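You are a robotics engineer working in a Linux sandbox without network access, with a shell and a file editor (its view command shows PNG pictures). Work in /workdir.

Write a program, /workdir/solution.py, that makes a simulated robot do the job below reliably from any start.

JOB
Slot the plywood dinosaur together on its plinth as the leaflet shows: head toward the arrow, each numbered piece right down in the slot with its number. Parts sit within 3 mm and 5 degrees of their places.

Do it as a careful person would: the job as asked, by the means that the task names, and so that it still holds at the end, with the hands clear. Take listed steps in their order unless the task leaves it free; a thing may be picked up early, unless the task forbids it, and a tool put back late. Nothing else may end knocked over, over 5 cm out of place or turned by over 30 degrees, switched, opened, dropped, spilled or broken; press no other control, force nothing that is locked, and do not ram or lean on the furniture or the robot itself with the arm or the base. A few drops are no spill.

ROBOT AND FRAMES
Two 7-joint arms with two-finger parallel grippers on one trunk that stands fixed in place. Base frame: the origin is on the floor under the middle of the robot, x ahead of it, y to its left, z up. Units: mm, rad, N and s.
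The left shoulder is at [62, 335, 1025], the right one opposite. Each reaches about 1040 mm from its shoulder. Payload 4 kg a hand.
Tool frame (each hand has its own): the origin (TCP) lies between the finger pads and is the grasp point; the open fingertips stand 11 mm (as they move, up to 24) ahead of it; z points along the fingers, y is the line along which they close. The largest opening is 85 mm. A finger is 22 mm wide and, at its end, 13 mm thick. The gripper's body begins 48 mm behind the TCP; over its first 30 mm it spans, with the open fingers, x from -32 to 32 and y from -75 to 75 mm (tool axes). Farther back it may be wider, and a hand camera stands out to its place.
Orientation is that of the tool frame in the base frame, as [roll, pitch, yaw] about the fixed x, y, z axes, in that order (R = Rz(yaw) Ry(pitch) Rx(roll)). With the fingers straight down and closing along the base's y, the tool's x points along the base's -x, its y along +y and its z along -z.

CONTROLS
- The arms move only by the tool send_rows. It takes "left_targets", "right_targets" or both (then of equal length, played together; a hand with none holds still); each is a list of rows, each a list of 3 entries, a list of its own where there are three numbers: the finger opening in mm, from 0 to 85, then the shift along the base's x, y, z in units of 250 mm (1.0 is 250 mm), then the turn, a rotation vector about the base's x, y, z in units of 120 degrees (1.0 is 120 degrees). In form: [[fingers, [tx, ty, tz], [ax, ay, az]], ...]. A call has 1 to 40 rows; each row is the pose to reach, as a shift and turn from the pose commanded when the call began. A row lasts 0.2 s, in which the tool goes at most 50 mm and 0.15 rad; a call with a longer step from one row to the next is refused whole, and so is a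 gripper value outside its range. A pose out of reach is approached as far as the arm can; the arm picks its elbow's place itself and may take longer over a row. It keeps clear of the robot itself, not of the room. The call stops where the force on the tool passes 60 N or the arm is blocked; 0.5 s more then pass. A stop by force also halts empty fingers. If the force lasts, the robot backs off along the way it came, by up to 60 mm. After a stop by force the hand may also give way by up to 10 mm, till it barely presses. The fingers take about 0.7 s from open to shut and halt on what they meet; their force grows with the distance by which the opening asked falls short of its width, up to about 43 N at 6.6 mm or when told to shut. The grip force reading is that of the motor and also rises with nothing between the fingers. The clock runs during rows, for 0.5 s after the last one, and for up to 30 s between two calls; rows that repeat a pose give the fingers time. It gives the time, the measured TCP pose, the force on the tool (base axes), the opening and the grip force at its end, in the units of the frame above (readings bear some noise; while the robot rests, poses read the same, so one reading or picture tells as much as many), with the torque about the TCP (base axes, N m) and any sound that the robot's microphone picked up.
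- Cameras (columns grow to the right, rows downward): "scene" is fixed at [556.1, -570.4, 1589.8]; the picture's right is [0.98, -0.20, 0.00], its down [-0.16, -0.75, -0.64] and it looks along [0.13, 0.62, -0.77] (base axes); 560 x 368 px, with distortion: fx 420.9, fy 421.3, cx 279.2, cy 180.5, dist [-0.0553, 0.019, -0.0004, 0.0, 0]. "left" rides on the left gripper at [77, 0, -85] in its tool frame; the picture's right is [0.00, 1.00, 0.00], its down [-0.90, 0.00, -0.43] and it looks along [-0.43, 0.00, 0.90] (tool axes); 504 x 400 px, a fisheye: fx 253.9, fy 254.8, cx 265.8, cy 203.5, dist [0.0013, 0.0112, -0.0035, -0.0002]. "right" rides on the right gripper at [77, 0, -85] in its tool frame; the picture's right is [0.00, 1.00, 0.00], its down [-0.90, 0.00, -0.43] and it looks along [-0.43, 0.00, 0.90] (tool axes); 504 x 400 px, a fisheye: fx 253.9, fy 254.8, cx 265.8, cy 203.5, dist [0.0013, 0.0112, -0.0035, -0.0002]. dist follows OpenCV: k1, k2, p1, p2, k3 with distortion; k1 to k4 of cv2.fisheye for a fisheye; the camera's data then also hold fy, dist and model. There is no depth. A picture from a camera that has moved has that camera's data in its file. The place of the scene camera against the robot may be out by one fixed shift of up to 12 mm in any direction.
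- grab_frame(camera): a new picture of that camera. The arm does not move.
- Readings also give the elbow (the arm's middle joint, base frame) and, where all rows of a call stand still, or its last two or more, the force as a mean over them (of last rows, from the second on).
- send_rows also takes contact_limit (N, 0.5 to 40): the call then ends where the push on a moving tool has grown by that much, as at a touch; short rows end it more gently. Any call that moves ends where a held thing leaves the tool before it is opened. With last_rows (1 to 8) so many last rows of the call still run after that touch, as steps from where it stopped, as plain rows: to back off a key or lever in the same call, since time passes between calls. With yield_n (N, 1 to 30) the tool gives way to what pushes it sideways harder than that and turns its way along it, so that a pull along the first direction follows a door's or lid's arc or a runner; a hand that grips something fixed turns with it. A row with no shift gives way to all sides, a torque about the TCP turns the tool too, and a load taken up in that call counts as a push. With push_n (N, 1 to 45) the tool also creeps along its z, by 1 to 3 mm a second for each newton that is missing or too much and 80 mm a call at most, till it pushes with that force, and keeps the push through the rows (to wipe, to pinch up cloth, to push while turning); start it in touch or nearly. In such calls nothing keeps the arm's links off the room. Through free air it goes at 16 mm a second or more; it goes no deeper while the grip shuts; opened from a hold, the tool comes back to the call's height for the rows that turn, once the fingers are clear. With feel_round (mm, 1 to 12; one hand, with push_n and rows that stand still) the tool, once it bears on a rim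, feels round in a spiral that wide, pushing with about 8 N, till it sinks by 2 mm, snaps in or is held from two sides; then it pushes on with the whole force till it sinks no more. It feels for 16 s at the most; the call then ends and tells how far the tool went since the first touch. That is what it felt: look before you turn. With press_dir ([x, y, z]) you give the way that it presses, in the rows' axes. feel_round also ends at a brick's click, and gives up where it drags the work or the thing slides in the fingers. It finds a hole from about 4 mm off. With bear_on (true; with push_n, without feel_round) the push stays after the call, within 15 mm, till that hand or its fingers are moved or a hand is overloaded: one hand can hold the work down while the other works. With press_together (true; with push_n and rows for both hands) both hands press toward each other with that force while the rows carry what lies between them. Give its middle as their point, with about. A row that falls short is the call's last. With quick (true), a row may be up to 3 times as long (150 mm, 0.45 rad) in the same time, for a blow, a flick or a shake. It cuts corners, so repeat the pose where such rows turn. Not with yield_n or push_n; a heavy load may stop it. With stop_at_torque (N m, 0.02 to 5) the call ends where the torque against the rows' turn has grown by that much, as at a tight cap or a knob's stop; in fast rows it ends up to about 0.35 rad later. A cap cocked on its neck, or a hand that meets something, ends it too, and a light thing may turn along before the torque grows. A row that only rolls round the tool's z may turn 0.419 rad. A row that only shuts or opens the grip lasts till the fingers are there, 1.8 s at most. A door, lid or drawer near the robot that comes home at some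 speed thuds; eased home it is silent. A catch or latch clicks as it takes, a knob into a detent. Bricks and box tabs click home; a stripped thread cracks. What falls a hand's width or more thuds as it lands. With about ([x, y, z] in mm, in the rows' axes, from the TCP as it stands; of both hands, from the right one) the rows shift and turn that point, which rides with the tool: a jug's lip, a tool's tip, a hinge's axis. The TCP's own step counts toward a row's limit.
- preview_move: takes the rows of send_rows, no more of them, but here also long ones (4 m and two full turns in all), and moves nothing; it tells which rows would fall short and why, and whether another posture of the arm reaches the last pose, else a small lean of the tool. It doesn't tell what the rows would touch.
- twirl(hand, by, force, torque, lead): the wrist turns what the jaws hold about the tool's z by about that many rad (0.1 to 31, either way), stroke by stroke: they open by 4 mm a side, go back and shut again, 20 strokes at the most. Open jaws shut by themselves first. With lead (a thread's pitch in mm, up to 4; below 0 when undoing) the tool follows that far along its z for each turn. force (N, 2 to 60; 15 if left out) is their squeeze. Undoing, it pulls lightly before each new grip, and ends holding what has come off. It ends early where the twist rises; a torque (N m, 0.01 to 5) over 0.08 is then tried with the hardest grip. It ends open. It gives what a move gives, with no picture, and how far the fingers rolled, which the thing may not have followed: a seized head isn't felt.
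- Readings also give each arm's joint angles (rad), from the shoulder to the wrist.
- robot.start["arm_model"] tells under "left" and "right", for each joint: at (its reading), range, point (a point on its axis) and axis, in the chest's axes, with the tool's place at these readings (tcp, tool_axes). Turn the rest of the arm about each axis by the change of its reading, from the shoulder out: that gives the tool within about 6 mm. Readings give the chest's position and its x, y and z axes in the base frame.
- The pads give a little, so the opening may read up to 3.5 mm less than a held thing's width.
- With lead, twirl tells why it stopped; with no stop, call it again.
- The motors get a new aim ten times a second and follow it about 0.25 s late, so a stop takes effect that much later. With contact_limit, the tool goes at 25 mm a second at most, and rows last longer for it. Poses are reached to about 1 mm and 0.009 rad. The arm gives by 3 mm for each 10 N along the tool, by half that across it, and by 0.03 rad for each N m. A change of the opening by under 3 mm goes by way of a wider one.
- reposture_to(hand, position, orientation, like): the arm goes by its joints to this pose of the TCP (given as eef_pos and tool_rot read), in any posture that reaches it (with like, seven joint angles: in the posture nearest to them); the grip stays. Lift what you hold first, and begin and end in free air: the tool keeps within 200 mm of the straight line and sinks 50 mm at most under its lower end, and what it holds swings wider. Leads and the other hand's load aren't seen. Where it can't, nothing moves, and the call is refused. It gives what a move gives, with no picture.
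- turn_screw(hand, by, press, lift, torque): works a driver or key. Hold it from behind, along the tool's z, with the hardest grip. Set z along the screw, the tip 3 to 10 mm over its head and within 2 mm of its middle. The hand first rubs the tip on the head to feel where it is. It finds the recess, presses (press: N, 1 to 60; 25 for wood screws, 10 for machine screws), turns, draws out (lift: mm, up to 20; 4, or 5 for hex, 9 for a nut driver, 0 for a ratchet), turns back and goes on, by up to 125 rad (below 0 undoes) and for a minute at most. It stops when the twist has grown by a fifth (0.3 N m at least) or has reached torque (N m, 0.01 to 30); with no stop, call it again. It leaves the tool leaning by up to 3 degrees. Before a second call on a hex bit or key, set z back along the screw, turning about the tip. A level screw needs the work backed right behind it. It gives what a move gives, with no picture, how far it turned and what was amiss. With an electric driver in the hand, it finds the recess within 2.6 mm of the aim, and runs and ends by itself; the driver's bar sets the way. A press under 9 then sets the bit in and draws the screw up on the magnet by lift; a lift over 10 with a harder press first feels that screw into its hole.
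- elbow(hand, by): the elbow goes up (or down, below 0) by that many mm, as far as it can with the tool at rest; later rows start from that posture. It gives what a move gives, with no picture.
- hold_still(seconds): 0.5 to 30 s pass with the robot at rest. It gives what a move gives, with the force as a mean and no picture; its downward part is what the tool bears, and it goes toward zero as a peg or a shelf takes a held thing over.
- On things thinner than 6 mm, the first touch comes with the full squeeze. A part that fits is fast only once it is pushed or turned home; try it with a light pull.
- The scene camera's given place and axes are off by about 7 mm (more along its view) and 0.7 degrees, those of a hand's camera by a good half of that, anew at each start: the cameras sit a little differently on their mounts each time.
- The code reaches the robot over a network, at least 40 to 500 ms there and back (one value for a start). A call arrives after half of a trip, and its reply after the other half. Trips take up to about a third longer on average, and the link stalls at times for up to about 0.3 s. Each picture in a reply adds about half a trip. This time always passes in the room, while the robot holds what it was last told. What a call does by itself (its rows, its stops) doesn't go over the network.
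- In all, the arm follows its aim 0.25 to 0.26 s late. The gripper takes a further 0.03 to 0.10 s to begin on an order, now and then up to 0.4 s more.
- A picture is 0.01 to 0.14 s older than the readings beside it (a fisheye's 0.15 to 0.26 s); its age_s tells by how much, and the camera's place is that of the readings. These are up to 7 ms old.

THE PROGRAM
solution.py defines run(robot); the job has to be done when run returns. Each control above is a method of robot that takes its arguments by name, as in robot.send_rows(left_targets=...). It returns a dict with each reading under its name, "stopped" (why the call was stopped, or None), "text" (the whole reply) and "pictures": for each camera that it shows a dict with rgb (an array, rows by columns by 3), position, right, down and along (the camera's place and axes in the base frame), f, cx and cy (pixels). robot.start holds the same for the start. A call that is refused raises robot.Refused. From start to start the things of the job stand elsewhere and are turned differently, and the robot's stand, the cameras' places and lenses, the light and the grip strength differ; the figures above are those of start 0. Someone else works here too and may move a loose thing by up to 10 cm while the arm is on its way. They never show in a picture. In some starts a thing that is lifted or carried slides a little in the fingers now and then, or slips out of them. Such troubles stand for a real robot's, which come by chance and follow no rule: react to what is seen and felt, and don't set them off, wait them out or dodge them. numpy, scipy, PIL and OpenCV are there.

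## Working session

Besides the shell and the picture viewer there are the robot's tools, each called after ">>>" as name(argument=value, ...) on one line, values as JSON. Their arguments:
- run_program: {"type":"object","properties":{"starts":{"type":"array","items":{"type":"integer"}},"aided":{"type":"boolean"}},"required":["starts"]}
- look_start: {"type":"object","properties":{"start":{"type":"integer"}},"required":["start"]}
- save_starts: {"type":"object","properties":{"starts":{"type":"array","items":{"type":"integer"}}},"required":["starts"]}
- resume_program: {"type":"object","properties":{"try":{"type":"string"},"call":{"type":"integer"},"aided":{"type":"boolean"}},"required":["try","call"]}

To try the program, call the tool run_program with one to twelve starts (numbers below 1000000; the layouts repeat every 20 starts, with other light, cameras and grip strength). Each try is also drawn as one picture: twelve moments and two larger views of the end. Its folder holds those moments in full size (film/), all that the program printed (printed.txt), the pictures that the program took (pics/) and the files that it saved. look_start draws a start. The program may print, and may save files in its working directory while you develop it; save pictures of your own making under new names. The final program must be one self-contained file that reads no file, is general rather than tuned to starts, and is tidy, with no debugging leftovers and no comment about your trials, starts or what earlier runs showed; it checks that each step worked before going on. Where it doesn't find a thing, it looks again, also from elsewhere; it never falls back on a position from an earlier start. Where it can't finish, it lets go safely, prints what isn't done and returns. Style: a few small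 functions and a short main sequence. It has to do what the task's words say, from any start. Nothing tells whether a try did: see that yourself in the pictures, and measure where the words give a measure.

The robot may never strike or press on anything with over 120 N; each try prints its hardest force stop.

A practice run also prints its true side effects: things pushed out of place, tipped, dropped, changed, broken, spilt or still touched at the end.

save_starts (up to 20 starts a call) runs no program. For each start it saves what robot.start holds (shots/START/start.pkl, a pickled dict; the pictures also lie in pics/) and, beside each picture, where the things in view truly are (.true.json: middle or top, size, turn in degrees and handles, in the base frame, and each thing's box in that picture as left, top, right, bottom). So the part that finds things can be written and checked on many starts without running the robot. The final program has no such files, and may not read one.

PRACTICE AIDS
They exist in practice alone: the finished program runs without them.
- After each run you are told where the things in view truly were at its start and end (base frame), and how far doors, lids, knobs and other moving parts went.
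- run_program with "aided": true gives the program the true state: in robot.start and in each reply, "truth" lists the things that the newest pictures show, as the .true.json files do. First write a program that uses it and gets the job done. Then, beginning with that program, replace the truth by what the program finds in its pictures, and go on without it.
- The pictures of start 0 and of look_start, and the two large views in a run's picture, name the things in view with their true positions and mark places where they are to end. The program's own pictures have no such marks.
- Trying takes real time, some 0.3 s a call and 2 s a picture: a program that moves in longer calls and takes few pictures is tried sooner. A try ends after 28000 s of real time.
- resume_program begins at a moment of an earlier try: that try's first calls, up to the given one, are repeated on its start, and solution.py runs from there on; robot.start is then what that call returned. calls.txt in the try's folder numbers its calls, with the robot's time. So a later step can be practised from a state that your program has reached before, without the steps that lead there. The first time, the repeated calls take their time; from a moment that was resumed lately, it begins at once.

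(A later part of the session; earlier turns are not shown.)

```bash
cd /workdir && cat src/a_head.py src/c_kit.py src/d_hands.py
```

```text
"""Slots the plywood dinosaur together on its plinth.

Lengths are in mm and poses are 4 x 4 matrices. A piece's own frame has its origin in the middle of its
lower edge, x across and y up; the model's lies on the plinth's top, with x toward the tail and z up.
"""
from contextlib import suppress
from functools import reduce
from itertools import product

import cv2
import numpy as np
from numpy import pi, radians
from numpy.linalg import inv, norm
from scipy.fft import fft2, ifft2, next_fast_len
from scipy.spatial.transform import Rotation


# ---------------------------------------------------------------- poses

def pose(xyz=(0, 0, 0), turn=(0, 0, 0)):
    m = np.eye(4)
    m[:3, :3], m[:3, 3] = cv2.Rodrigues(np.array(turn, float))[0], xyz
    return m


def shift(x=0, y=0, z=0):
    return pose((x, y, z))


def spin(x=0, y=0, z=0):
    return pose(turn=(x, y, z))


def apply(m, points):
    return np.asarray(points) @ m[:3, :3].T + m[:3, 3]


def place_of(m):
    return m[:3, 3]


def turn_of(m):
    return Rotation.from_matrix(m[:3, :3]).as_rotvec()


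def heading_of(m):
    return np.arctan2(m[1, 0], m[0, 0])


def distance(a, b):
    return norm(place_of(a) - place_of(b))


def raised(at, height):
    return shift(z=height - place_of(at)[2]) @ at


def turned(at, turn):
    return shift(*place_of(at)) @ spin(*turn) @ shift(*-place_of(at)) @ at


def between(a, b, part):
    return shift(*part * (place_of(b) - place_of(a))) @ turned(a, part * turn_of(b @ inv(a)))


def unit(v):
    return v / (norm(v, axis=-1, keepdims=True) + 1e-9)


class Play:
    """An unknown shift and turn, of about so many mm along and rad about each axis; fit() finds it."""

    def __init__(self, mm, rad):
        self.spread = np.r_[np.broadcast_to(mm, 3), np.broadcast_to(rad, 3)]
        self.x = np.zeros(6)


def resolve(chain):
    """The pose at the end of a chain of poses and Plays."""
    links = [pose(*np.split(link.x * link.spread, 2)) if isinstance(link, Play) else link for link in chain]
    return reduce(np.matmul, links, np.eye(4))


# ---------------------------------------------------------------- the kit, as cut

def notch(x, floor, left, right):
    """A slot's outline, walked from its left lip to its right one; the lips stand at these heights."""
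    lean = 4 * np.sign(floor - left)
    return [(x - 4.7, left), (x - 3.2, left + lean), (x - 3.2, floor),
            (x + 3.2, floor), (x + 3.2, right + lean), (x + 4.7, right)]


def mirrored(half):
    return [*half, *[(-x, y) for x, y in half[::-1] if x]]


def oval(wide, high, end):
    """A slightly squared ellipse, from (wide, 0) up to where x is end."""
    angles = np.linspace(0, np.arccos((end / wide) ** 1.1), 9)
    return list(zip(wide * np.cos(angles) ** (1 / 1.1), high * np.sin(angles) ** (1 / 1.1)))


def rib(wide, floor):
    arch = oval(wide - 11, floor - 15, 4.7)[::-1] if floor > 20 else [(4.7, 0)]
    return mirrored(notch(0, floor, 0, arch[0][1])[3:5] + arch + oval(wide, floor + 14.4, 8) + [(8, floor + 28)])


def legs(foot, wide):
    toe = [(-12, 44), (-6, 26), (-10, 15.5), (-10, 12), (-6, 12), (-6, 1.5), (-4.5, 0),
           (4.5, 0), (6, 1.5), (6, 12), (11, 12), (11, 16), (7, 24)]
    hip = [(wide, 48), (wide, 66), (wide - 8, 73), (wide - 8, 87)]
    return mirrored([(0, 48)] + [(foot + x, y) for x, y in toe] + hip + notch(0, 70, 87, 87)[:2:-1])


def frill():
    edge = [(20, 0), (37.7, 16.1), (43, 22.9), (38.9, 30.4), (41.3, 38.4), (34.8, 43.8),
            (34, 52.3), (26, 55), (22.4, 62.6), (13.8, 62.3), (8, 67.7), (0, 65)]
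    return mirrored(notch(0, 16, 0, 0)[3:] + edge)


def horns():
    return mirrored(notch(0, 14, 0, 0)[3:] + [(15, 0), (15, 30), (21, 44), (23, 66), (14, 48), (6, 34), (0, 34)])


def spine():
    def slots(*numbers):
        return [point for number in numbers for point in notch(*SLOTS[number])[::-1]]

    head = [(-131, 35), (-140.3, 50.3), (-143.3, 30.9), (-153.3, 20.8), (-155.5, 9.3), (-146.3, 14.7), (-129.5, 13.2),
            (-146.9, 7), (-129, 3), (-103, 3), (-91, 7), (-79, 0)]
    under = notch(-63, 18, 0, 0) + notch(63, 18, 0, 0) + [(78, 0), (89, 3), (155, 3), (157, 7)]
    return head + under + slots(9, 8) + [(63, 43)] + slots(7, 6, 5, 4, 3) + [(-63, 42)] + slots(2, 1)


def plinth():
    corners = [(73, 30), (-73, 30), (-73, -30), (73, -30)]
    outline = [(x + 22 * np.cos(a), y + 22 * np.sin(a))
               for k, (x, y) in enumerate(corners) for a in radians(90 * k + np.arange(0, 91, 30))]
    mortises = [np.add([(-4.3, -7.3), (4.3, -7.3), (4.3, 7.3), (-4.3, 7.3)], middle)
                for middle in [(-63, -22), (-63, 22), (63, -30), (63, 30)]]
    return Slab(outline, 18, mortises + [[(-90, 0), (-61, -8), (-70, 0), (-61, 8)]])


class Piece:
    """A piece with its seat in the model and the fingertips' place on it.

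    On its way down it can first touch its support at the height meets over the seat; from guided on the slots lead it.
    It counts as seen in a groove when the share sure of its edges fits.
    """

    def __init__(self, name, outline, seat, tips, meets, guided, sure=0.35):
        self.name, self.slab, self.seat = name, Slab(outline), seat
        self.tips, self.meets, self.guided, self.sure = tips, meets, guided, sure


def crosswise(x, z):
    return shift(x, 0, z) @ spin(z=pi / 2) @ spin(x=pi / 2)


def numbered(number, name, outline, floor, tips):
    x, spine_floor, *lips = SLOTS[number]
    meets, guided = max(lips) - spine_floor + (floor if floor < 20 else 15.5), min(lips) - spine_floor - 3
    return Piece(f"{name} ({number})", outline, crosswise(x, 40 + spine_floor - floor), tips, meets, guided, 0.5)


SLOTS = {1: (-109, 29, 40.5, 41.4), 2: (-87, 26, 39.5, 39.5), 3: (-42, 34, 45.8, 47.5), 4: (-21, 37, 49.3, 49.8),
         5: (0, 39, 51.5, 51.8), 6: (21, 38, 50.6, 50.3), 7: (42, 35, 48.5, 46.9), 8: (87, 23, 37.4, 34.6),
         9: (109, 16, 30.5, 27)}
RIBS = [(3, "shoulder rib", 30, 32.3, 42), (4, "chest rib", 38, 42.3, 52), (5, "belly rib", 45, 49, 58),
        (6, "flank rib", 34, 37.2, 46), (7, "loin rib", 26, 27.3, 37), (8, "large tail bone", 20, 18.15, 28),
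        (9, "small tail bone", 15, 14, 28)]
PLINTH = plinth()
RACK = Slab([(-100, -175), (100, -175), (100, 175), (-100, 175)], 15)
LEGS = [Piece("fore legs", legs(22, 31), crosswise(-63, -12), (0, 60), 12, 6),
        Piece("hind legs", legs(30, 40), crosswise(63, -12), (0, 60), 12, 6)]
SPINE = Piece("spine", spine(), shift(z=40) @ spin(x=pi / 2), (0, 25), 35, 12)
KIT = [*LEGS, SPINE,
       *[numbered(number, name, rib(wide, floor), floor, (0, tips)) for number, name, wide, floor, tips in RIBS],
       numbered(2, "frill", frill(), 16, (0, 35)), numbered(1, "horns", horns(), 14, (-5, 30))]


# ---------------------------------------------------------------- the hands

TABLE = 740
CLEAR = TABLE + 280
UPRIGHT = (0, 0.7, 0, 1.5, 0, 0.9, 0)
SIDELONG = (0, 1, 0.45, 1.4, 1.7, -1.5, 0.7)
ELBOW_OUT = (-1.6, 1.1, -0.6, 1.7, -0.9, 1.3, -2.2)
PALM = Slab([(-75, -48), (-75, -250), (75, -250), (75, -48)], 70)
CAMERA = Slab([(30, -72), (30, -130), (100, -130), (100, -72)], 100)


class Trouble(Exception):
    """A step that didn't work."""


def aim(point, heading, tilt=0.0):
    """The tool at this point, its camera toward the heading and its fingers tilted that way from straight down."""
    return shift(*point) @ spin(z=heading) @ spin(y=-tilt) @ spin(x=pi)


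def view(point, away, heading, tilt, roll=0.0):
    """The tool's pose for its camera to see this point, clear of the fingers, along the line that aim() gives."""
    return aim(point, heading, tilt) @ spin(z=roll) @ shift(z=-away) @ spin(y=radians(10)) @ shift(-77, 0, 85)


def fingertip(width):
    """How far the fingertips stand ahead of the TCP at this opening."""
    return (57 ** 2 - (width / 2 - 6) ** 2) ** 0.5 - 32.7


def gripper(at, width):
    """The gripper as slabs with their poses, a little larger than it is."""
    gap, tip, at = width / 2, fingertip(width), at @ spin(z=pi / 2) @ spin(x=pi / 2)
    finger = Slab([(gap - 1, tip), (gap - 1, -15), (0, -40), (0, -60),
                   (72, -60), (gap + 30, -25), (gap + 15, -8), (gap + 14, tip)], 26)
    return [(finger, at), (finger, at @ spin(y=pi)), (PALM, at)]


class Hand:
    """An arm with its gripper and camera.

    The tool's pose reads as at and was commanded as told; hold is its pose in the frame of the piece that it has taken.
    """

    def __init__(self, robot, name, side):
        self.robot, self.name, self.shoulder = robot, name, np.array([62, 335 * side, 1025])
        self.opening, self.lens, self.hold, self.other = 85.0, Play(4, 0.007), None, None
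        self.read(robot.start)

    def read(self, reply):
        turn = Rotation.from_euler("xyz", reply[f"{self.name}_tool_rot"]).as_rotvec()
        self.at = self.told = pose(reply[f"{self.name}_eef_pos"], turn)
        self.width, self.force = reply[f"{self.name}_grip_width"], reply[f"{self.name}_ft_force"]

    def move(self, *path, step=45, **options):
        """Sends the tool through these poses; tells whether it was stopped on the way."""
        rows = []
        for start, end in zip([self.told, *path], path):
            count = int(max(distance(start, end) / step, norm(turn_of(end @ inv(start))) / 0.14)) + 1
            for part in range(1, count + 1):
                at = between(start, end, part / count)
                rows.append([self.opening, ((place_of(at) - place_of(self.told)) / 250).tolist(),
                             (turn_of(at @ inv(self.told)) / radians(120)).tolist()])
        reply = self.robot.send_rows(**{f"{self.name}_targets": rows + rows[-1:]}, **options)
        self.read(reply)
        if not reply["stopped"] and distance(self.at, path[-1]) < 3:
            self.told = between(path[-1], self.at, 0.5)
        return bool(reply["stopped"])

    def go(self, *path, within=5.0, **options):
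        """Like move, through free air: the tool has to arrive, and corrects itself till it is that near."""
        for _ in range(8):
            if self.move(*path, **options):
                raise Trouble(f"the {self.name} hand was stopped on its way")
            if distance(self.at, path[-1]) < within:
                return
            path = path[-1:]
        if distance(self.at, path[-1]) > 5:
            raise Trouble(f"the {self.name} hand didn't get to its place")

    def strain(self, *poses):
        """By how much the wrist would be too far from the shoulder, or too near it, at the worst of these poses."""
        spans = [norm(apply(at, (0, 0, -310)) - self.shoulder) for at in poses]
        return max(0, max(spans) - 712, 260 - min(spans))

    def leaned(self, at):
        """This pose, with the wrist leaned toward or from the shoulder as far as it takes to reach it."""
        axis = unit(np.cross(self.shoulder - place_of(at), at[:3, 2]))
        leans = sorted(0.02 * np.arange(-39, 40), key=abs)
        return min((turned(at, lean * axis) for lean in leans), key=self.strain)

    def rise(self):
        if place_of(self.at)[2] < CLEAR - 20:
            self.go(self.leaned(raised(self.told, CLEAR)))

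    def swing(self, goal, posture):
        """Goes by the joints into the posture most like this one; where no way is found, it starts from nearer."""
        angles = Rotation.from_matrix(goal[:3, :3]).as_euler("xyz")
        for _ in range(5):
            try:
                self.read(self.robot.reposture_to(hand=self.name, position=place_of(goal).tolist(),
                                                  orientation=angles.tolist(), like=list(posture)))
                break
            except self.robot.Refused:
                self.move(self.leaned(between(self.told, goal, 0.35)))
        else:
            self.go(goal)
        if distance(self.at, goal) > 20:
            raise Trouble(f"the {self.name} hand didn't get across")

    def travel(self, goal, posture=UPRIGHT):
        """Goes up, across, and down to the goal."""
        self.rise()
        self.swing(self.leaned(raised(goal, CLEAR)), posture)
        self.go(goal)

    def park(self):
        """Goes out of the way; with a piece in the fingers it stays over the table."""
        home = aim((620 if self.holds() else 500, 1.2 * self.shoulder[1], CLEAR), 0)
        if distance(self.at, home) > 5:
            self.travel(home)

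    def grip(self, opening):
        """Sets the fingers, with the arm at rest."""
        self.opening = float(opening)
        self.read(self.robot.send_rows(**{f"{self.name}_targets": [[self.opening, [0, 0, 0], [0, 0, 0]]] * 2}))

    def holds(self):
        """Whether the fingers are shut on a piece's faces."""
        return self.opening == 0 and 4 < self.width < 8

    def look(self):
        data = self.robot.grab_frame(camera=self.name)["pictures"][self.name]
        return Picture(data, self.lens, gripper(self.at, self.width) + gripper(self.other.at, self.other.width))
```

```bash
cd /workdir && cat src/b_vision.py src/e_setup.py
```

```text
# ---------------------------------------------------------------- seeing

class Slab:
    """An outline in the x-y plane (anticlockwise), drawn out along z; marks are dark patches on its top."""

    def __init__(self, outline, thick=6.0, marks=()):
        self.outline, self.thick = np.array(outline, float), thick
        self.rim = self.samples([self.outline], 2.0)
        self.marks = self.samples([np.array(mark, float)[::-1] for mark in marks], 1.0)
        self.low = np.append(self.outline.min(0), -thick / 2)
        self.high = np.append(self.outline.max(0), thick / 2)
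        self.middle = (self.low + self.high) / 2
        moments = cv2.moments(np.float32(self.outline))
        self.balance = moments["m01"] / moments["m00"]
        solid = np.zeros((2 * (self.high - self.low)[1::-1] + 2).astype(int), np.uint8)
        cv2.fillPoly(solid, [np.int32(16 * (self.outline - self.low[:2]))], 1, shift=3)
        self.solid = cv2.erode(solid, np.ones((3, 3)), borderValue=0) > 0

    @staticmethod
    def samples(loops, step):
        """Points along the loops, and the outward normal at each."""
        rows = []
        for loop in loops:
            for a, b in zip(loop, np.roll(loop, -1, 0)):
                n = int(norm(b - a) / step + 0.3)
                dx, dy = unit(b - a)
                rows += [[*(a + (b - a) * (k + 1) / (n + 1)), 0, dy, -dx, 0] for k in range(n)]
        return np.hsplit(np.reshape(rows, (-1, 6)), 2)

    def hides(self, eye, points):
        """Which points lie behind this slab as seen from the eye (all in its own frame)."""
        ray = points - eye + 1e-9
        a, b = (self.low - eye) / ray, (self.high - eye) / ray
        enter = np.maximum(np.minimum(a, b).max(-1), 0)
        leave = np.minimum(np.maximum(a, b).min(-1), 1 - 1 / norm(ray, axis=-1))
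        hidden = enter < leave
        along = np.linspace(enter[hidden], leave[hidden], 10)[..., None]
        cells = (2 * (eye + along * ray[hidden] - self.low) + 0.5).astype(int)
        hidden[hidden] = self.solid[cells[..., 1], cells[..., 0]].any(0)
        return hidden

    def facing(self, at, eye):
        """How squarely the eye sees the front (1) or the back (-1)."""
        return unit(eye - apply(at, self.middle)) @ at[:3, 2]

    def cast(self, at, eye, side):
        """The edges of one face as the eye casts them on the x-y plane: points, outward normals, and the scale."""
        points, normals = (np.vstack(both) for both in zip(self.rim, self.marks))
        rays = apply(at, points + [(0, 0, side * self.thick / 2)]) - eye
        scale = -eye[2] / rays[:, 2:]
        across = np.cross(np.cross([0, 0, side], normals) @ at[:3, :3].T, -rays)
        return (eye + scale * rays)[:, :2], unit(across[:, :2]), scale.mean()

    def edges(self, eye, thinnest):
        """The edges that face the eye: points, ways across them toward the darker side, and channels.

        The cut walls are burnt dark (channel 0); a face with no wall in sight ends where the wood's colour does (1).
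        """
        near = np.array([0, 0, np.sign(eye[2])])
        points, normals = self.rim
        far = norm(eye - points, axis=1)
        wall = self.thick * ((eye - points) * normals).sum(1) > thinnest * far ** 2
        face = ~wall & (abs(eye[2]) > self.thick / 2 + 0.15 * far)
        sets = [(points[wall], normals[wall], side, -side, 0) for side in (near, -near)]
        sets += [(points[face], normals[face], near, normals[face], 1), (*self.marks, near, self.marks[1], 0)]
        rows = np.vstack([np.c_[p + side * self.thick / 2, np.cross([0, 0, 1], n), way + 0 * p, [channel] * len(p)]
                          for p, n, side, way, channel in sets])
        points, tangents, ways, channels = np.hsplit(rows, [3, 6, 9])
        across = unit(np.cross(tangents, points - eye))
        return points, across * np.sign((across * ways).sum(1))[:, None], channels[:, 0].astype(int)


class Picture:
    """One picture of a hand camera; eye is the chain to the camera's pose, hands the slabs that stand in the way."""

    def __init__(self, data, lens, hands):
        self.data, self.hands = data, hands
        given = Rotation.from_matrix(np.c_[data["right"], data["down"], data["along"]])
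        self.eye = [pose(data["position"], given.as_rotvec()), lens]
        r, g, b = np.moveaxis(np.float32(data["rgb"]), 2, 0)
        level = cv2.GaussianBlur((r + g + b) / 3, (0, 0), 12) + 15
        self.channels = np.dstack([(g + b) / 2, r - b]) / level[..., None]
        lit = cv2.dilate(np.uint8(r + g + b > 12), np.ones((3, 3)))
        self.inside = np.float32(cv2.erode(lit, np.ones((13, 13)), borderValue=0))

    def place(self):
        return place_of(resolve(self.eye))

    def project(self, points):
        x, y, z = np.moveaxis(apply(inv(resolve(self.eye)), points), -1, 0)
        r = np.hypot(x, y) + 1e-9
        angle, data = np.arctan2(r, z), self.data
        scale = angle * np.polyval([*data["dist"][::-1], 1], angle ** 2) / r
        return np.stack([data["f"] * x * scale + data["cx"], data["fy"] * y * scale + data["cy"]], -1)

    def read(self, image, points):
        """The image's values where a grid of points shows."""
        return cv2.remap(image, np.float32(self.project(points)), None, cv2.INTER_LINEAR)

    def shows(self, points, slabs=()):
        """Which points lie in the picture, and not behind a hand or one of these (slab, pose)."""
        eye = self.place()
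        seen = self.read(self.inside, np.array(points, ndmin=3)).reshape(points.shape[:-1]) > 0.5
        for slab, at in [*slabs, *self.hands]:
            seen &= ~slab.hides(apply(inv(at), eye), apply(inv(at), points))
        return seen

    def match(self, slab, at, others, reach):
        """Looks for the slab's edges within reach (pixels) of where they should be.

        Gives their points, how they move in the picture (pixels per mm), by how much they miss, and weights.
        """
        points, across, channels = slab.edges(apply(inv(at), self.place()), 1.5 / self.data["f"])
        points, across = apply(at, points), across @ at[:3, :3].T
        seen = self.shows(points, [(slab, at)])
        seen &= self.shows(points + 0.8 * across, others) & self.shows(points - 0.8 * across, others)
        points, across, channels, rows = points[seen], across[seen], channels[seen], np.arange(seen.sum())
        if not seen.any():
            return points, across, np.zeros(0), np.zeros(0)
        scale = norm(self.project(points + across) - self.project(points), axis=1)[:, None]
        steps = np.arange(-reach - 1.5, reach + 1.6, 0.5)
        lines = points[:, None] + steps[:, None] * (across / scale)[:, None]
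        profile = self.read(self.channels, lines)[rows, :, channels]
        fall, steps = profile[:, :-4] - profile[:, 4:], steps[3:-3]
        peak = (fall[:, 1:-1] >= fall[:, :-2]) & (fall[:, 1:-1] > fall[:, 2:])
        best = np.argmax(peak * np.minimum(fall[:, 1:-1], 0.3) / (1 + (steps / reach) ** 2), 1)
        a, b, c = (fall[rows, best + k] for k in range(3))
        miss = steps[best] + np.clip(0.25 * (a - c) / np.minimum(a - 2 * b + c, -1e-6), -0.25, 0.25)
        return points, across * scale, miss, peak[rows, best] * np.clip((b - 0.05) / 0.12, 0, 1)


def leverage(chain, plays, points, pulls):
    """How many pixels the edge points move for each number of each Play."""
    slopes = np.zeros((len(points), len(plays), 6))
    for k, link in enumerate(chain):
        if isinstance(link, Play):
            at = resolve(chain[:k + 1])
            turning = np.cross(points - place_of(at), pulls)
            slopes[:, plays.index(link)] = np.c_[pulls @ at[:3, :3], turning @ at[:3, :3]] * link.spread
    return slopes.reshape(len(points), 6 * len(plays))


def fit(pictures, things, reaches=(5, 3, 2, 1.5), others=()):
    """Sets the Plays in the chains of the things (slab, chain) and cameras so that the edges fit the pictures.

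    Gives for each thing the share of its edges that were found in place.
    """
    chains = [chain for _, chain in things] + [picture.eye for picture in pictures]
    plays = list({id(link): link for chain in chains for link in chain if isinstance(link, Play)}.values())
    for reach in reaches:
        slabs, rows = [(slab, resolve(chain)) for slab, chain in things], []
        for picture in pictures:
            for k, (_, chain) in enumerate(things):
                points, pulls, miss, weight = picture.match(*slabs[k], [*slabs[:k], *slabs[k + 1:], *others], reach)
                slopes = leverage(chain, plays, points, pulls) - leverage(picture.eye, plays, points, pulls)
                rows.append((slopes, miss, weight, np.full(len(miss), k)))
        slopes, miss, weight, owner = map(np.concatenate, zip(*rows))
        x, step = np.concatenate([play.x for play in plays]), np.zeros(6 * len(plays))
        for width in (reach, 0.5 * reach, 0.3 * reach, 0.3 * reach):
            trusted = slopes.T * weight / (1 + ((miss - slopes @ step) / width) ** 2)
            step = np.linalg.solve(trusted @ slopes + np.eye(len(x)), trusted @ miss - x)
        for play, value in zip(plays, (x + step).reshape(-1, 6)):
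            play.x = value
    found = weight * (abs(miss - slopes @ step) < 0.8)
    return np.bincount(owner, found, len(things)) / (np.bincount(owner, minlength=len(things)) + 10)


def grid(plane, span, cell):
    x, y = np.meshgrid(*(np.arange(-n, n + 1) * cell for n in np.int32(np.ceil(np.divide(span, cell)))))
    return apply(plane, np.dstack([x, y, 0 * x]))


def search(picture, slab, plane, span, poses, cell=1.0, others=()):
    """Slides the slab from each pose along the plane, within span, to where its face fits the picture best.

    The poses are given in the plane's frame. Gives (score, pose) for each one whose face is turned to the camera.
    """
    eye, casts = apply(inv(plane), picture.place()), []
    for at in poses:
        facing = slab.facing(at, eye)
        if abs(facing) > 0.3:
            casts.append((at, *slab.cast(at, eye, np.sign(facing))))
    radius = int(max([abs(edge).max() for _, edge, _, _ in casts], default=0) / cell + 2)
    points = grid(plane, np.add(span, radius * cell), cell)
    seen = cv2.erode(np.uint8(picture.shows(points, others)), np.ones((3, 3)))
    woodiness = picture.read(picture.channels @ np.float32([1, 0.7]), points)
    down, right = np.gradient(cv2.GaussianBlur(woodiness, (0, 0), 1))
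    slopes = seen * (right + 1j * down) / (np.hypot(right, down) + 0.02)
    spectrum = fft2(slopes, [next_fast_len(size) for size in slopes.shape])
    steps, found = np.array(slopes.shape[::-1]) // 2 - radius, []
    for at, edge, normals, scale in casts:
        template = np.zeros_like(spectrum)
        np.add.at(template, tuple(np.int32(np.rint(edge / cell) + radius).T[::-1]), normals @ [-1, -1j] / len(edge))
        scores = ifft2(spectrum * fft2(template).conj()).real
        _, score, _, where = cv2.minMaxLoc(scores[:2 * steps[1] + 1, :2 * steps[0] + 1])
        found.append((score, plane @ shift(*(where - steps) * cell / scale) @ at))
    return found


def headings(first, last):
    return [spin(z=radians(angle)) for angle in range(first, last + 1, 3)]


def best(scored, count):
    return sorted(scored, key=lambda entry: -entry[0])[:count]


def refine(picture, slab, guesses, play, others=()):
    """Fits the slab from each guessed pose with this play (mm, rad); gives the best share and its pose."""
    chains = [[at, Play(*play)] for at in guesses]
    return best([(fit([picture], [(slab, chain)], others=others)[0], resolve(chain)) for chain in chains], 1)[0]


def settle(pictures, slab, at, others):
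    """Fits the slab from this pose, free to move every way; gives the share (none if seen edge-on) and its pose."""
    chain = [at @ shift(*slab.middle), Play(5, 0.1), shift(*-slab.middle)]
    share, at = fit(pictures, [(slab, chain)], (6, 4, 4, 3, 2, 1.5), others)[0], resolve(chain)
    return share * (np.mean([abs(slab.facing(at, picture.place())) for picture in pictures]) > 0.3), at


def follow(picture, slab, expected, others=()):
    """The share and the pose of a slab that may have slid and turned in its own plane."""
    guesses = [at for _, at in best(search(picture, slab, expected, (35, 35), headings(-45, 45)), 3)]
    play = (2, 2, 0), (0, 0, 0.02)
    unmoved, moved = (refine(picture, slab, poses, play, others) for poses in ([expected], guesses))
    LOG("   guess", unmoved[0], moved[0], place_of(inv(expected) @ moved[1]))  # DEV
    return moved if moved[0] > unmoved[0] + 0.15 else unmoved


# ---------------------------------------------------------------- the plinth

def overview(hand, y):
    hand.travel(aim((560, y, CLEAR), 0, radians(20)))
    return hand.look()


class Model:
    """The plinth's pose as last seen, and the pieces that are in it."""

    def __init__(self):
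        self.at, self.built = None, []

    def things(self, base):
        """The plinth and its pieces as fit() takes them; base is the chain to the model's pose."""
        play = (0.4, 0.3, 0.7), (0.015, 0.004, 0.008)
        pieces = [(piece.slab, [*base, piece.seat, Play(*play)]) for piece in self.built]
        return [(PLINTH, [*base, shift(z=-PLINTH.thick / 2)]), *pieces]

    def slabs(self):
        return [(slab, resolve(chain)) for slab, chain in self.things([self.at])]

    def find(self, hand, near):
        """Finds the model from above, round this y; once its pieces hide the arrow, it keeps its rough heading."""
        turns = [turn for turn in headings(0, 357) if not self.built or turn[:, 0] @ self.at[:, 0] > 0]
        for y in (near, near - 120, near + 80):
            picture, plane = overview(hand, y), shift(660, y, TABLE + PLINTH.thick / 2)
            guesses = best(search(picture, PLINTH, plane, (200, 240), turns, 2), 6)
            bases = [[at @ shift(z=PLINTH.thick / 2), Play((4, 4, 0), (0, 0, 0.05))] for _, at in guesses]
            share, base = best([(fit([picture], self.things(base)).mean(), base) for base in bases], 1)[0]
            LOG("plinth", share, place_of(resolve(base)), np.degrees(heading_of(resolve(base))))  # DEV
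            if share > 0.3:
                self.at = resolve(base)
                return
        raise Trouble("the plinth isn't in sight")


def upright_over(plinth, point):
    """The tool straight down over this point of the plinth, its fingers in line with it."""
    return aim(apply(plinth, point), heading_of(plinth) % pi - pi / 2)


def hover(hand, plinth, at):
    """Goes high over this pose of the tool; tells whether the plinth still lies where it was seen."""
    hand.go(hand.leaned(shift(z=130) @ at))
    share, at = refine(hand.look(), PLINTH, [plinth @ shift(z=-PLINTH.thick / 2)], ((4, 4, 0), (0, 0, 0.05)))
    LOG("  still there", share, place_of(at))  # DEV
    return share > 0.25


def drag_plinth(hand, plinth, goal):
    """Slides the plinth to this place with the open fingertips pressed on it."""
    top, way = upright_over(plinth, (0, 0, 11)), shift(*(goal - place_of(plinth))[:2])
    hand.opening = 85.0
    if hover(hand, plinth, top):
        hand.go(shift(z=8) @ top)
        if hand.move(shift(z=-8) @ top, step=3, contact_limit=5):
            hand.move(hand.told, hand.told, push_n=15)
            hand.move(way @ hand.told, step=20, push_n=15)
        hand.move(shift(z=60) @ hand.told)


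def turn_plinth(hand, plinth, angle):
    """Turns the plinth by about this angle, pushing one end of a long side round the other end."""
    def swung(end, part):
        return plinth @ shift(x=-70 * end) @ spin(z=angle * part) @ shift(x=70 * end) @ inv(plinth)

    end = min((1, -1), key=lambda end: apply(swung(end, 1), place_of(plinth)) @ [0.3, 1, 0])
    side = -end * np.sign(angle)
    touch, clear = (upright_over(plinth, (60 * end, side * y, 14)) for y in (63, 80))
    hand.opening = 0.0
    if hover(hand, plinth, clear):
        hand.go(hand.leaned(shift(z=20) @ clear))
        if not hand.move(hand.leaned(clear), step=5, contact_limit=6):
            hand.move(*[hand.leaned(swung(end, part) @ touch) for part in np.linspace(0, 1, 11)], step=12)
            hand.move(hand.leaned(swung(end, 1) @ clear))
        hand.move(hand.leaned(shift(z=60) @ hand.told))


def bring_plinth(hand, model, rack):
    """Brings the plinth beside the rack, where both hands reach every slot."""
    goal = rack.at @ shift(-51, -286, PLINTH.thick - RACK.thick) @ spin(z=radians(228))
    clearing = apply(rack.at, (-45, -320, 0))
    for _ in range(16):
        model.find(hand, clearing[1])
        angle = turn_of(goal @ inv(model.at))[2]
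        if abs(angle) < radians(5) and distance(model.at, goal) < 10:
            return
        if abs(angle) < radians(5):
            drag_plinth(hand, model.at, place_of(goal))
        elif norm(place_of(model.at) - clearing) > 30:
            drag_plinth(hand, model.at, clearing)
        else:
            turn_plinth(hand, model.at, np.clip(angle, -1.1, 1.1))
    raise Trouble("the plinth wouldn't come to the working place")


def calibrate(hand, model, heading):
    """Finds how the hand's camera sits on its mount, from four looks at the plinth."""
    pictures, hand.opening, hand.lens = [], 85.0, Play(4, 0.007)
    for turn, roll in [(0, 90), (-45, 0), (45, 0), (0, -90)]:
        hand.travel(view(place_of(model.at), 230, heading + radians(turn), radians(30), radians(roll)))
        pictures.append(hand.look())
    base = [model.at, Play((6, 6, 2), (0, 0, 0.03))]
    share = fit(pictures, model.things(base), (24, 16, 12, 8, 5, 3, 2, 1.5))[0]
    LOG("calibrate", share, place_of(resolve(base)), hand.lens.x * hand.lens.spread * [1, 1, 1, 1000, 1000, 1000])  # DEV
    if share < 0.45:
        raise Trouble("the plinth isn't where it was seen")
    model.at, hand.lens = resolve(base), resolve([hand.lens])


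# ---------------------------------------------------------------- the rack

class Rack:
    """The blue rack's pose, and those of the pieces that stand in its grooves."""

    def __init__(self):
        self.at, self.spots = None, {}

    def find(self, hand):
        for y in (200, 100, 300, 400):
            points, picture = grid(shift(640, y, TABLE + RACK.thick), (300, 450), 2), overview(hand, y)
            redness = picture.read(picture.channels[..., 1], points)
            blue = np.uint8(redness < np.percentile(redness, 75) - 0.48)
            blue = cv2.morphologyEx(blue, cv2.MORPH_OPEN, np.ones((3, 3)))
            blue = cv2.morphologyEx(blue, cv2.MORPH_CLOSE, np.ones((15, 15)))
            for contour in cv2.findContours(blue, cv2.RETR_EXTERNAL, cv2.CHAIN_APPROX_SIMPLE)[0]:
                middle, size, angle = cv2.minAreaRect(np.float32(points[contour[:, 0, 1], contour[:, 0, 0], :2]))
                if np.allclose(sorted(size), 2 * RACK.high[:2], atol=20):
                    self.at = shift(*middle, TABLE + RACK.thick) @ spin(z=radians((angle + 45) % 90 - 45))
                    LOG("rack", place_of(self.at), heading_of(self.at))  # DEV
                    return
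        raise Trouble("the rack isn't in sight")

    def view(self, point):
        return view(point, 220, heading_of(self.at), radians(40), pi / 2)

    def standing(self, picture, piece, at, lean=0.01):
        """How well a piece that stands in a groove about here fits the picture, and its pose."""
        foot, block = raised(at, place_of(self.at)[2] - 9), (RACK, self.at @ shift(z=-RACK.thick / 2))
        return refine(picture, piece.slab, [foot], ((3, 0.7, 1.5), (lean, 0.005, 0.005)), [block])

    def survey(self, hand, pieces):
        """Finds these pieces in the grooves by their shapes."""
        self.find(hand)
        hand.opening, spots = 26.0, {}
        hand.travel(self.view(apply(self.at, (-56, 110, 25))))
        guesses = {piece: [] for piece in pieces}
        for x, y in [(-56, 110), (-56, 0), (-56, -110), (56, -110), (56, 0), (56, 110)]:
            hand.go(self.view(apply(self.at, (x, y, 25))))
            picture = hand.look()
            for piece, groove in product(pieces, (x - 28, x + 28)):
                plane = self.at @ shift(groove, y, -9) @ spin(z=-pi / 2) @ spin(x=pi / 2)
                guesses[piece] += [(*hit, picture) for hit in search(picture, piece.slab, plane, (70, 6), [shift()])]
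        fits = [(*self.standing(picture, piece, at), piece)
                for piece in pieces for _, at, picture in best(guesses[piece], 4)]
        for share, at, piece in best(fits, len(fits)):
            if share > piece.sure and piece not in spots and all(distance(at, taken) > 25 for taken in spots.values()):
                self.spots[piece] = spots[piece] = at
                LOG("  survey", piece.name, round(share, 2), place_of(at))  # DEV

    def locate(self, hand, piece):
        """A fresh look at the piece where it last stood; gives its pose, or None if it isn't there."""
        if piece in self.spots:
            hand.opening = 26.0
            hand.travel(self.view(apply(self.spots[piece], (0, 30, 0))))
            share, at = self.standing(hand.look(), piece, self.spots[piece], 0.05)
            LOG("  stands", share, place_of(at))  # DEV
            if share > piece.sure:
                return at
```

```bash
cd /workdir && cat src/g_fallen.py; cat dev_log.py dev_hang.py rec.sh; ls runs | tail -20
```

```text
# ---------------------------------------------------------------- a fallen piece

def resting(slab, turn):
    """The slab turned this way, with its middle over the origin and its lowest corner just above it."""
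    at = turn @ shift(*-slab.middle)
    return shift(z=3 - apply(at, slab.outline @ np.eye(2, 3))[:, 2].min()) @ at


def tumble(picture, slab, point, others):
    """Searches round this point for the slab, however it may rest there; gives the best share and its pose."""
    guesses, size = [shift(*point) @ shift(*-slab.middle)], norm(slab.high - slab.middle) ** 0.5
    for count, spread, span, cell, keep in [(6000, 1, 65, 0.5, 8), (200, 0.1, 12, 0.25, 1)]:
        changes, found = spread * Rotation.random(count, 0).as_rotvec(), []
        for at in guesses:
            plane, turn = shift(*apply(at, slab.middle)[:2], TABLE + 8), spin(*turn_of(at))
            poses = [resting(slab, spin(*change) @ turn) for change in changes]
            found += best(search(picture, slab, plane, (span, span), poses, cell * size, others), keep)
        guesses = [at for _, at in found]
    return best([settle([picture], slab, at, others) for at in guesses], 1)[0]


def look_down(hand, point, inward, tilt, away):
    """A picture of this point of the table, the line of sight turned inward and tilted by so many degrees."""
    hand.other.park()
    hand.opening, heading = 85.0, -np.sign(hand.shoulder[1]) * radians(inward)
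    hand.travel(hand.leaned(view((*point, TABLE), away, heading, radians(tilt))))
    return hand.look()


def find_fallen(bench, slab, others):
    """Searches the table strip by strip, from several sides; a find has to hold in two more pictures."""
    strips = [(bench.left, y) for y in (0, -120, 120, 240, -240)] + [(bench.right, y) for y in (-240, -360, -480, -120)]
    finds = [(0.35, None)]
    for (inward, *slant), (hand, y) in product([(25, 25, 310), (85, 35, 340), (0, 45, 280)], strips):
        y += place_of(bench.rack.at)[1]
        picture = look_down(hand, (640, y), inward, *slant)
        share, at = best([tumble(picture, slab, (x, y, TABLE), others) for x in (560, 670, 780)], 1)[0]
        LOG("  tumble", hand.name, y, inward, share, apply(at, slab.middle), at[2, :3])  # DEV
        if share > 0.3:
            pictures = [look_down(hand, (640, y), inward + turn, *slant) for turn in (-25, 30)]
            finds.append(settle([picture, *pictures], slab, at, others))
            share, at = finds[-1]  # DEV
            DEV([picture, *pictures], [(slab, [at])])  # DEV
            if share > 0.3: LOG("  FOUND?", share, apply(at, slab.middle), at[2, :3], TRUE(slab))  # DEV
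            if finds[-1][0] > 0.55:
                break
    return best(finds, 1)[0][1]


def table_edge(hand, y):
    """The x at which the table's wood begins."""
    picture, points = look_down(hand, (520, y), 0, 0, 280), grid(shift(490, y, TABLE), (60, 40), 0.5)
    return points[0, np.argmax(np.gradient(picture.read(picture.channels[..., 1], points).mean(0))), 0]


def obstacles(bench, slabs):
    """Points on the edges of these slabs, and just under the tops of the table, the rack and the plinth."""
    table = shift(*place_of(slabs[-1][1])[:2], TABLE)
    tops = [grid(table, (130, 130), 5), grid(bench.rack.at, RACK.high[:2], 5), grid(bench.model.at, (90, 50), 5)]
    return np.vstack([apply(at, slab.rim[0]) for slab, at in slabs] + [top.reshape(-1, 3) - (0, 0, 3) for top in tops])


def has_room(at, opening, points):
    """Whether the gripper and its camera pass all these points on their way in to this pose."""
    parts, ahead = [*gripper(at, opening), (CAMERA, at @ spin(x=pi / 2))], apply(at, (0, 0, 3000))
    return not any(part.hides(apply(inv(place), ahead), apply(inv(place), points)).any() for part, place in parts)


def handy(hand, *poses):
    """Whether the hand reaches these poses from above, without turning its camera back toward the robot."""
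    return all(at[2, 2] < -0.6 < at[0, 0] for at in poses) and hand.strain(*poses) < 15


def pinches(slab):
    """Ways to take the slab between two opposite edges, from over its back: (flaw, width, the tool's pose on it)."""
    for (a, out_a), (b, out_b) in product(list(zip(*slab.rim))[::2], repeat=2):
        width, way, middle = norm(b - a), unit(b - a), (a + b) / 2
        skew = 1 - min(-way @ out_a, way @ out_b)
        if 8 < width < 72 and skew < 0.03:
            jaws = pose(middle, (0, 0, np.arctan2(-way[0], way[1])))
            for offset, lean in product((-8, 0, 8), (-0.5, -0.25, 0, 0.25, 0.5)):
                flaw = 600 * skew + abs(offset) + 0.2 * width + 0.3 * norm(middle - slab.middle)
                yield flaw, width, jaws @ spin(y=lean) @ shift(offset, 0, 3 - fingertip(width))


def clasps(slab):
    """Ways to take the slab by its faces, anywhere round its edge: (flaw, width, the tool's pose on it)."""
    for (point, out), turn, side in product(list(zip(*slab.rim))[::2], (-0.6, -0.3, 0, 0.3, 0.6), (0, pi)):
        jaws = pose(point, (0, 0, np.arctan2(-out[0], out[1]) + turn)) @ spin(y=side) @ spin(x=pi / 2)
        yield 0.5 * norm(apply(jaws, (0, 0, 30)) - slab.middle), slab.thick, jaws @ shift(z=15 - fingertip(slab.thick))


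def choose_pinch(bench, slab, ways, places, points):
    """The hand, width and pinch that take the slab most easily from the first of these places to the last, or None."""
    def effort(option):
        hand, (flaw, _, pinch) = option
        poses, in_sight = [at @ pinch for at in places], apply(inv(pinch), slab.middle)[0]
        repeats = sum(distance(pinch, earlier) < 15 for earlier in bench.pinches)
        return flaw + 30 * repeats + 3 * hand.strain(*poses) + 200 * poses[0][2, 2] - 0.1 * in_sight

    for hand, (_, width, pinch) in sorted(product((bench.left, bench.right), ways), key=effort):
        poses = [at @ pinch for at in places]
        if handy(hand, *poses) and all(has_room(at, width + gap, points) for at in poses for gap in (14, 4)):
            bench.pinches.append(pinch)
            LOG("  pinch", hand.name, width, poses[0][:3, 2], pinch[:3, 2], apply(pinch, (0, 0, 21)), hand.strain(*poses))  # DEV
            return hand, width, pinch


def pinch_up(piece, at, hand, width, pinch):
    """Comes down on the piece, shuts the fingers on it and lifts it."""
    hand.other.park()
    hand.opening = width + 14
    hand.travel(at @ pinch @ shift(z=-80))
    hand.go(at @ pinch @ shift(z=-10), step=8, contact_limit=6, within=1.5)
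    hand.move(at @ pinch, step=4, contact_limit=6)
    hand.grip(0)
    LOG("  pinched", hand.width, place_of(inv(at @ pinch) @ hand.at), hand.force)  # DEV
    if abs(hand.width - width) > 5:
        hand.grip(width + 14)
        raise Trouble(f"the fingers missed the {piece.name}")
    hand.hold = inv(at) @ hand.at
    hand.go(hand.told @ shift(z=-40), step=10)


def lay_down(hand, piece, goal):
    """Looks how the piece sits in the pinch, and lays it flat at the goal."""
    hand.travel(shift(z=30) @ goal @ hand.hold)
    share, held = follow(hand.look(), piece.slab, hand.at @ inv(hand.hold))
    LOG("  in pinch", share, place_of(hand.hold @ inv(hand.at) @ held), np.degrees(turn_of(hand.hold @ inv(hand.at) @ held)))  # DEV
    if share > 0.3:
        hand.hold = inv(held) @ hand.at
    hand.go(shift(z=6) @ goal @ hand.hold, step=8, contact_limit=6, within=1.5)
    hand.move(goal @ hand.hold, step=3, contact_limit=4)
    LOG("  laid", hand.width, place_of(inv(goal @ hand.hold) @ hand.at), hand.force)  # DEV
    hand.grip(hand.width + 10)
    hand.park()
    SNAP(hand)  # DEV
    LOG("  lies", apply(goal, piece.slab.middle), TRUE(piece.slab))  # DEV


def take_level(hand, piece, at):
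    """Takes the piece at the table's edge by its faces, with the tool level and the fingers clear of the table."""
    grip = shift(y=max(0, piece.slab.balance + 15 - piece.tips[1])) @ grip_on(piece, radians(42))
    away, hand.opening = shift(-20, 380, 250) @ at @ grip, 26.0
    hand.swing(away, ELBOW_OUT)
    try:
        hand.go(at @ grip @ shift(z=-35))
        take(hand, piece, at, grip)
    finally:
        hand.move(hand.told @ shift(z=-35), away, aim((500, 400, CLEAR), pi / 2))


def take_standing(bench, piece, found, points):
    """Takes the piece as it would from its groove, if it stands so that this can be done; tells whether it did."""
    hand = bench.left
    for opening, at in product((26.0, 12.0), (found, found @ spin(y=pi))):
        grip = choose_grip(hand, bench.model, piece, at)
        if handy(hand, at @ grip) and has_room(at @ grip, opening, points):
            hand.other.park()
            hand.opening = opening
            hand.travel(at @ over_top(piece) @ grip)
            take(hand, piece, at, grip)
            return True
    return False


def take_lying(bench, piece, at, points):
    """Lays the piece with its top out over the table's edge, and takes it from there; tells whether it could."""
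    goal = aim((table_edge(bench.left, 180) + 5 + piece.slab.balance, 180, TABLE + 3), -pi / 2)
    choice = choose_pinch(bench, piece.slab, pinches(piece.slab), [at, goal], points)
    if choice:
        pinch_up(piece, at, *choice)
        lay_down(choice[0], piece, goal)
        take_level(bench.left, piece, goal)
    return bool(choice)


def take_anyhow(bench, piece, at, points):
    choice = choose_pinch(bench, piece.slab, [*pinches(piece.slab), *clasps(piece.slab)], [at], points)
    if choice:
        pinch_up(piece, at, *choice)


def set_down(hand, rack, slabs):
    """Sets what the hand has down aslant, as far from these slabs as can be, and lets it sink onto its face."""
    edges = np.vstack([apply(at, slab.rim[0]) for slab, at in slabs])
    spots = grid(rack.at @ shift(10, -150), (60, 260), 20).reshape(-1, 3)
    goals = [aim(spot, 0) @ spin(x=-0.35 * np.sign(hand.shoulder[1])) for spot in spots]
    goal = max(goals, key=lambda goal: norm((edges - place_of(goal))[:, :2], axis=1).min() - 5 * hand.strain(goal))
    hand.travel(shift(z=140) @ goal)
    hand.move(goal, step=10, contact_limit=3)
    LOG("  pinch tip", place_of(goal), place_of(hand.at), goal[:3, 2], hand.width)  # DEV
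    hand.grip(hand.width + 18)
    hand.go(hand.told @ shift(z=-80), step=15)


def recover(bench, piece):
    """Takes up a piece that is in no groove, however it stands or lies; tells whether it was found.

    One that can't be taken well as it rests is set down anew for the next attempt.
    """
    racked = [other for other in bench.missing() if other is not piece and other in bench.rack.spots]
    others = bench.model.slabs() + [(other.slab, bench.rack.spots[other]) for other in racked]
    found = find_fallen(bench, piece.slab, others[1:])
    if found is None:
        return False
    at = found if found[2, 2] < 0 else found @ spin(y=pi)
    points = obstacles(bench, [*others[1:], (piece.slab, at)])
    try:
        if not take_standing(bench, piece, at, points) and not take_lying(bench, piece, at, points):
            take_anyhow(bench, piece, at, points)
            raise Trouble(f"the fallen {piece.name} can't be taken well as it rests")
    except Trouble:
        for hand in (bench.left, bench.right):
            if hand.opening == 0 and hand.width > 4:
                set_down(hand, bench.rack, others)
        raise
    bench.left.park()
    return True




import pickle
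np.set_printoptions(suppress=True, linewidth=220, precision=2)
RB=[None]
def LOG(*a):
    with open('dev.txt','a') as f: print('%3d'%len(RB[0].log), *[round(float(x),2) if isinstance(x,(float,np.floating)) else x for x in a], file=f)
class Logged:
    def __init__(s, robot):
        s.r, s.log, s.start, s.Refused = robot, [], robot.start, robot.Refused
    def __getattr__(s, name):
        def call(**kw):
            try:
                o = getattr(s.r, name)(**kw)
            except s.Refused as e:
                s.log.append((name, kw, str(e))); LOG('   REFUSED', name, e); raise
            s.log.append((name, kw, o))
            for l in o['text'].split('\n'):
                if any(w in l for w in ('reach', 'sound', 'heard', 'thud', 'click')): LOG('   !', l[:200])
            if o['stopped']: LOG('   STOP', o['stopped'][:110])
            return o
        return call
_run = run
def run(robot):
    RB[0] = robot = Logged(robot)
    try:
        _run(robot)
        robot.grab_frame(camera='scene')
    except Abort:
        print('ABORT')
    finally:
        pickle.dump((robot.start, [(n, kw, {k: v for k, v in o.items() if k != 'pictures'} if isinstance(o, dict) else o) for n, kw, o in robot.log]), open('log.pkl', 'wb'))
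class Abort(Exception): pass
def LOST(left, right, rack, piece):
    LOG('LOST', piece.name)
    RB[0].grab_frame(camera='scene')
    for dy in (0, -200): overview(left, place_of(rack.at)[1] + dy)
    raise Abort
def DEV(pictures, things):
    ims=[]
    slabs=[(s,resolve(c)) for s,c in things]
    for pic in pictures:
        im=cv2.resize(pic.data['rgb'],None,fx=2,fy=2,interpolation=cv2.INTER_CUBIC)
        for k,(s,at) in enumerate(slabs):
            p,pull,miss,w=pic.match(s,at,[*slabs[:k],*slabs[k+1:]],1.5)
            if not len(p): continue
            for q,m,ww in zip((pic.project(p)+.5)*2-.5,miss,w):
                cv2.circle(im,tuple(np.int32(q*4)),3,(0,255,0) if abs(m)<.8 and ww>.3 else (255,0,0),-1,cv2.LINE_AA,2)
        ims.append(im)
    cv2.imwrite(f'fit{len(RB[0].log):02d}.jpg',np.hstack(ims)[...,::-1],[cv2.IMWRITE_JPEG_QUALITY,88])
NAMES={'fore leg piece':'fore legs','hind leg piece':'hind legs','dinosaur spine':'spine','horn piece':'horns','neck frill':'frill'}
def TRUE(slab):
    piece = next(p for p in KIT if p.slab is slab)
    for n, kw, o in RB[0].log[::-1][:6]:
        for t in (o.get('truth') or []) if isinstance(o, dict) else []:
            if piece.name.startswith(NAMES.get(t['name'], t['name'])): return 'true', t.get('centre'), t.get('tilt')
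def SNAP(hand):
    if 'truth' in RB[0].start: RB[0].grab_frame(camera='scene'); hand.look()
_lower = lower
RNG = np.random.default_rng()
def lower(hand, piece, seat):
    k = KIT.index(piece)
    if k == 2 or (k < 2 and RNG.random() < 0.5): return _lower(hand, piece, seat)
    z = RNG.choice([-1, 1]) * RNG.uniform(3, 5)
    if piece.name.startswith(('large', 'small')): z = abs(z)
    h = 13 if k < 2 else piece.guided + 3 + (4 if z < 0 else 1.8)
    LOG('DROP', piece.name, z)
    for height in np.linspace(piece.meets + 3, h, 4):
        hand.go(seat @ shift(0, height, z) @ hand.hold, within=1)
    return True
def find_fallen(*a):
    RB[0].grab_frame(camera='scene')
_straighten = straighten
def straighten(hand, model, piece, at, seat):
    LOG('  FOUND true', TRUE(piece.slab), apply(at, piece.slab.middle))
    _straighten(hand, model, piece, at, seat)
for d in "$@"; do echo == $d; sed -n '/DROP/,$p' runs/$d/dev.txt | grep -E "DROP|FOUND|check|pinch|lies|TROUBLE .{6}|BUG|FAILED|! left |! right " | grep -v "TROUBLE dropped" | sed 's/hand out of reach, approached as far as the arm can//' | cut -c1-150 | awk '!/!/ || !seen[$3 $9 $10 $11]++'; done
032_start44
033_start45
033_start46
033_start47
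034_start48
034_start49
034_start50
035_start210
035_start211
035_start212
035_start213
035_start214
035_start215
035_start216
035_start217
035_start218
035_start219
036_start51
036_start52
036_start53
```

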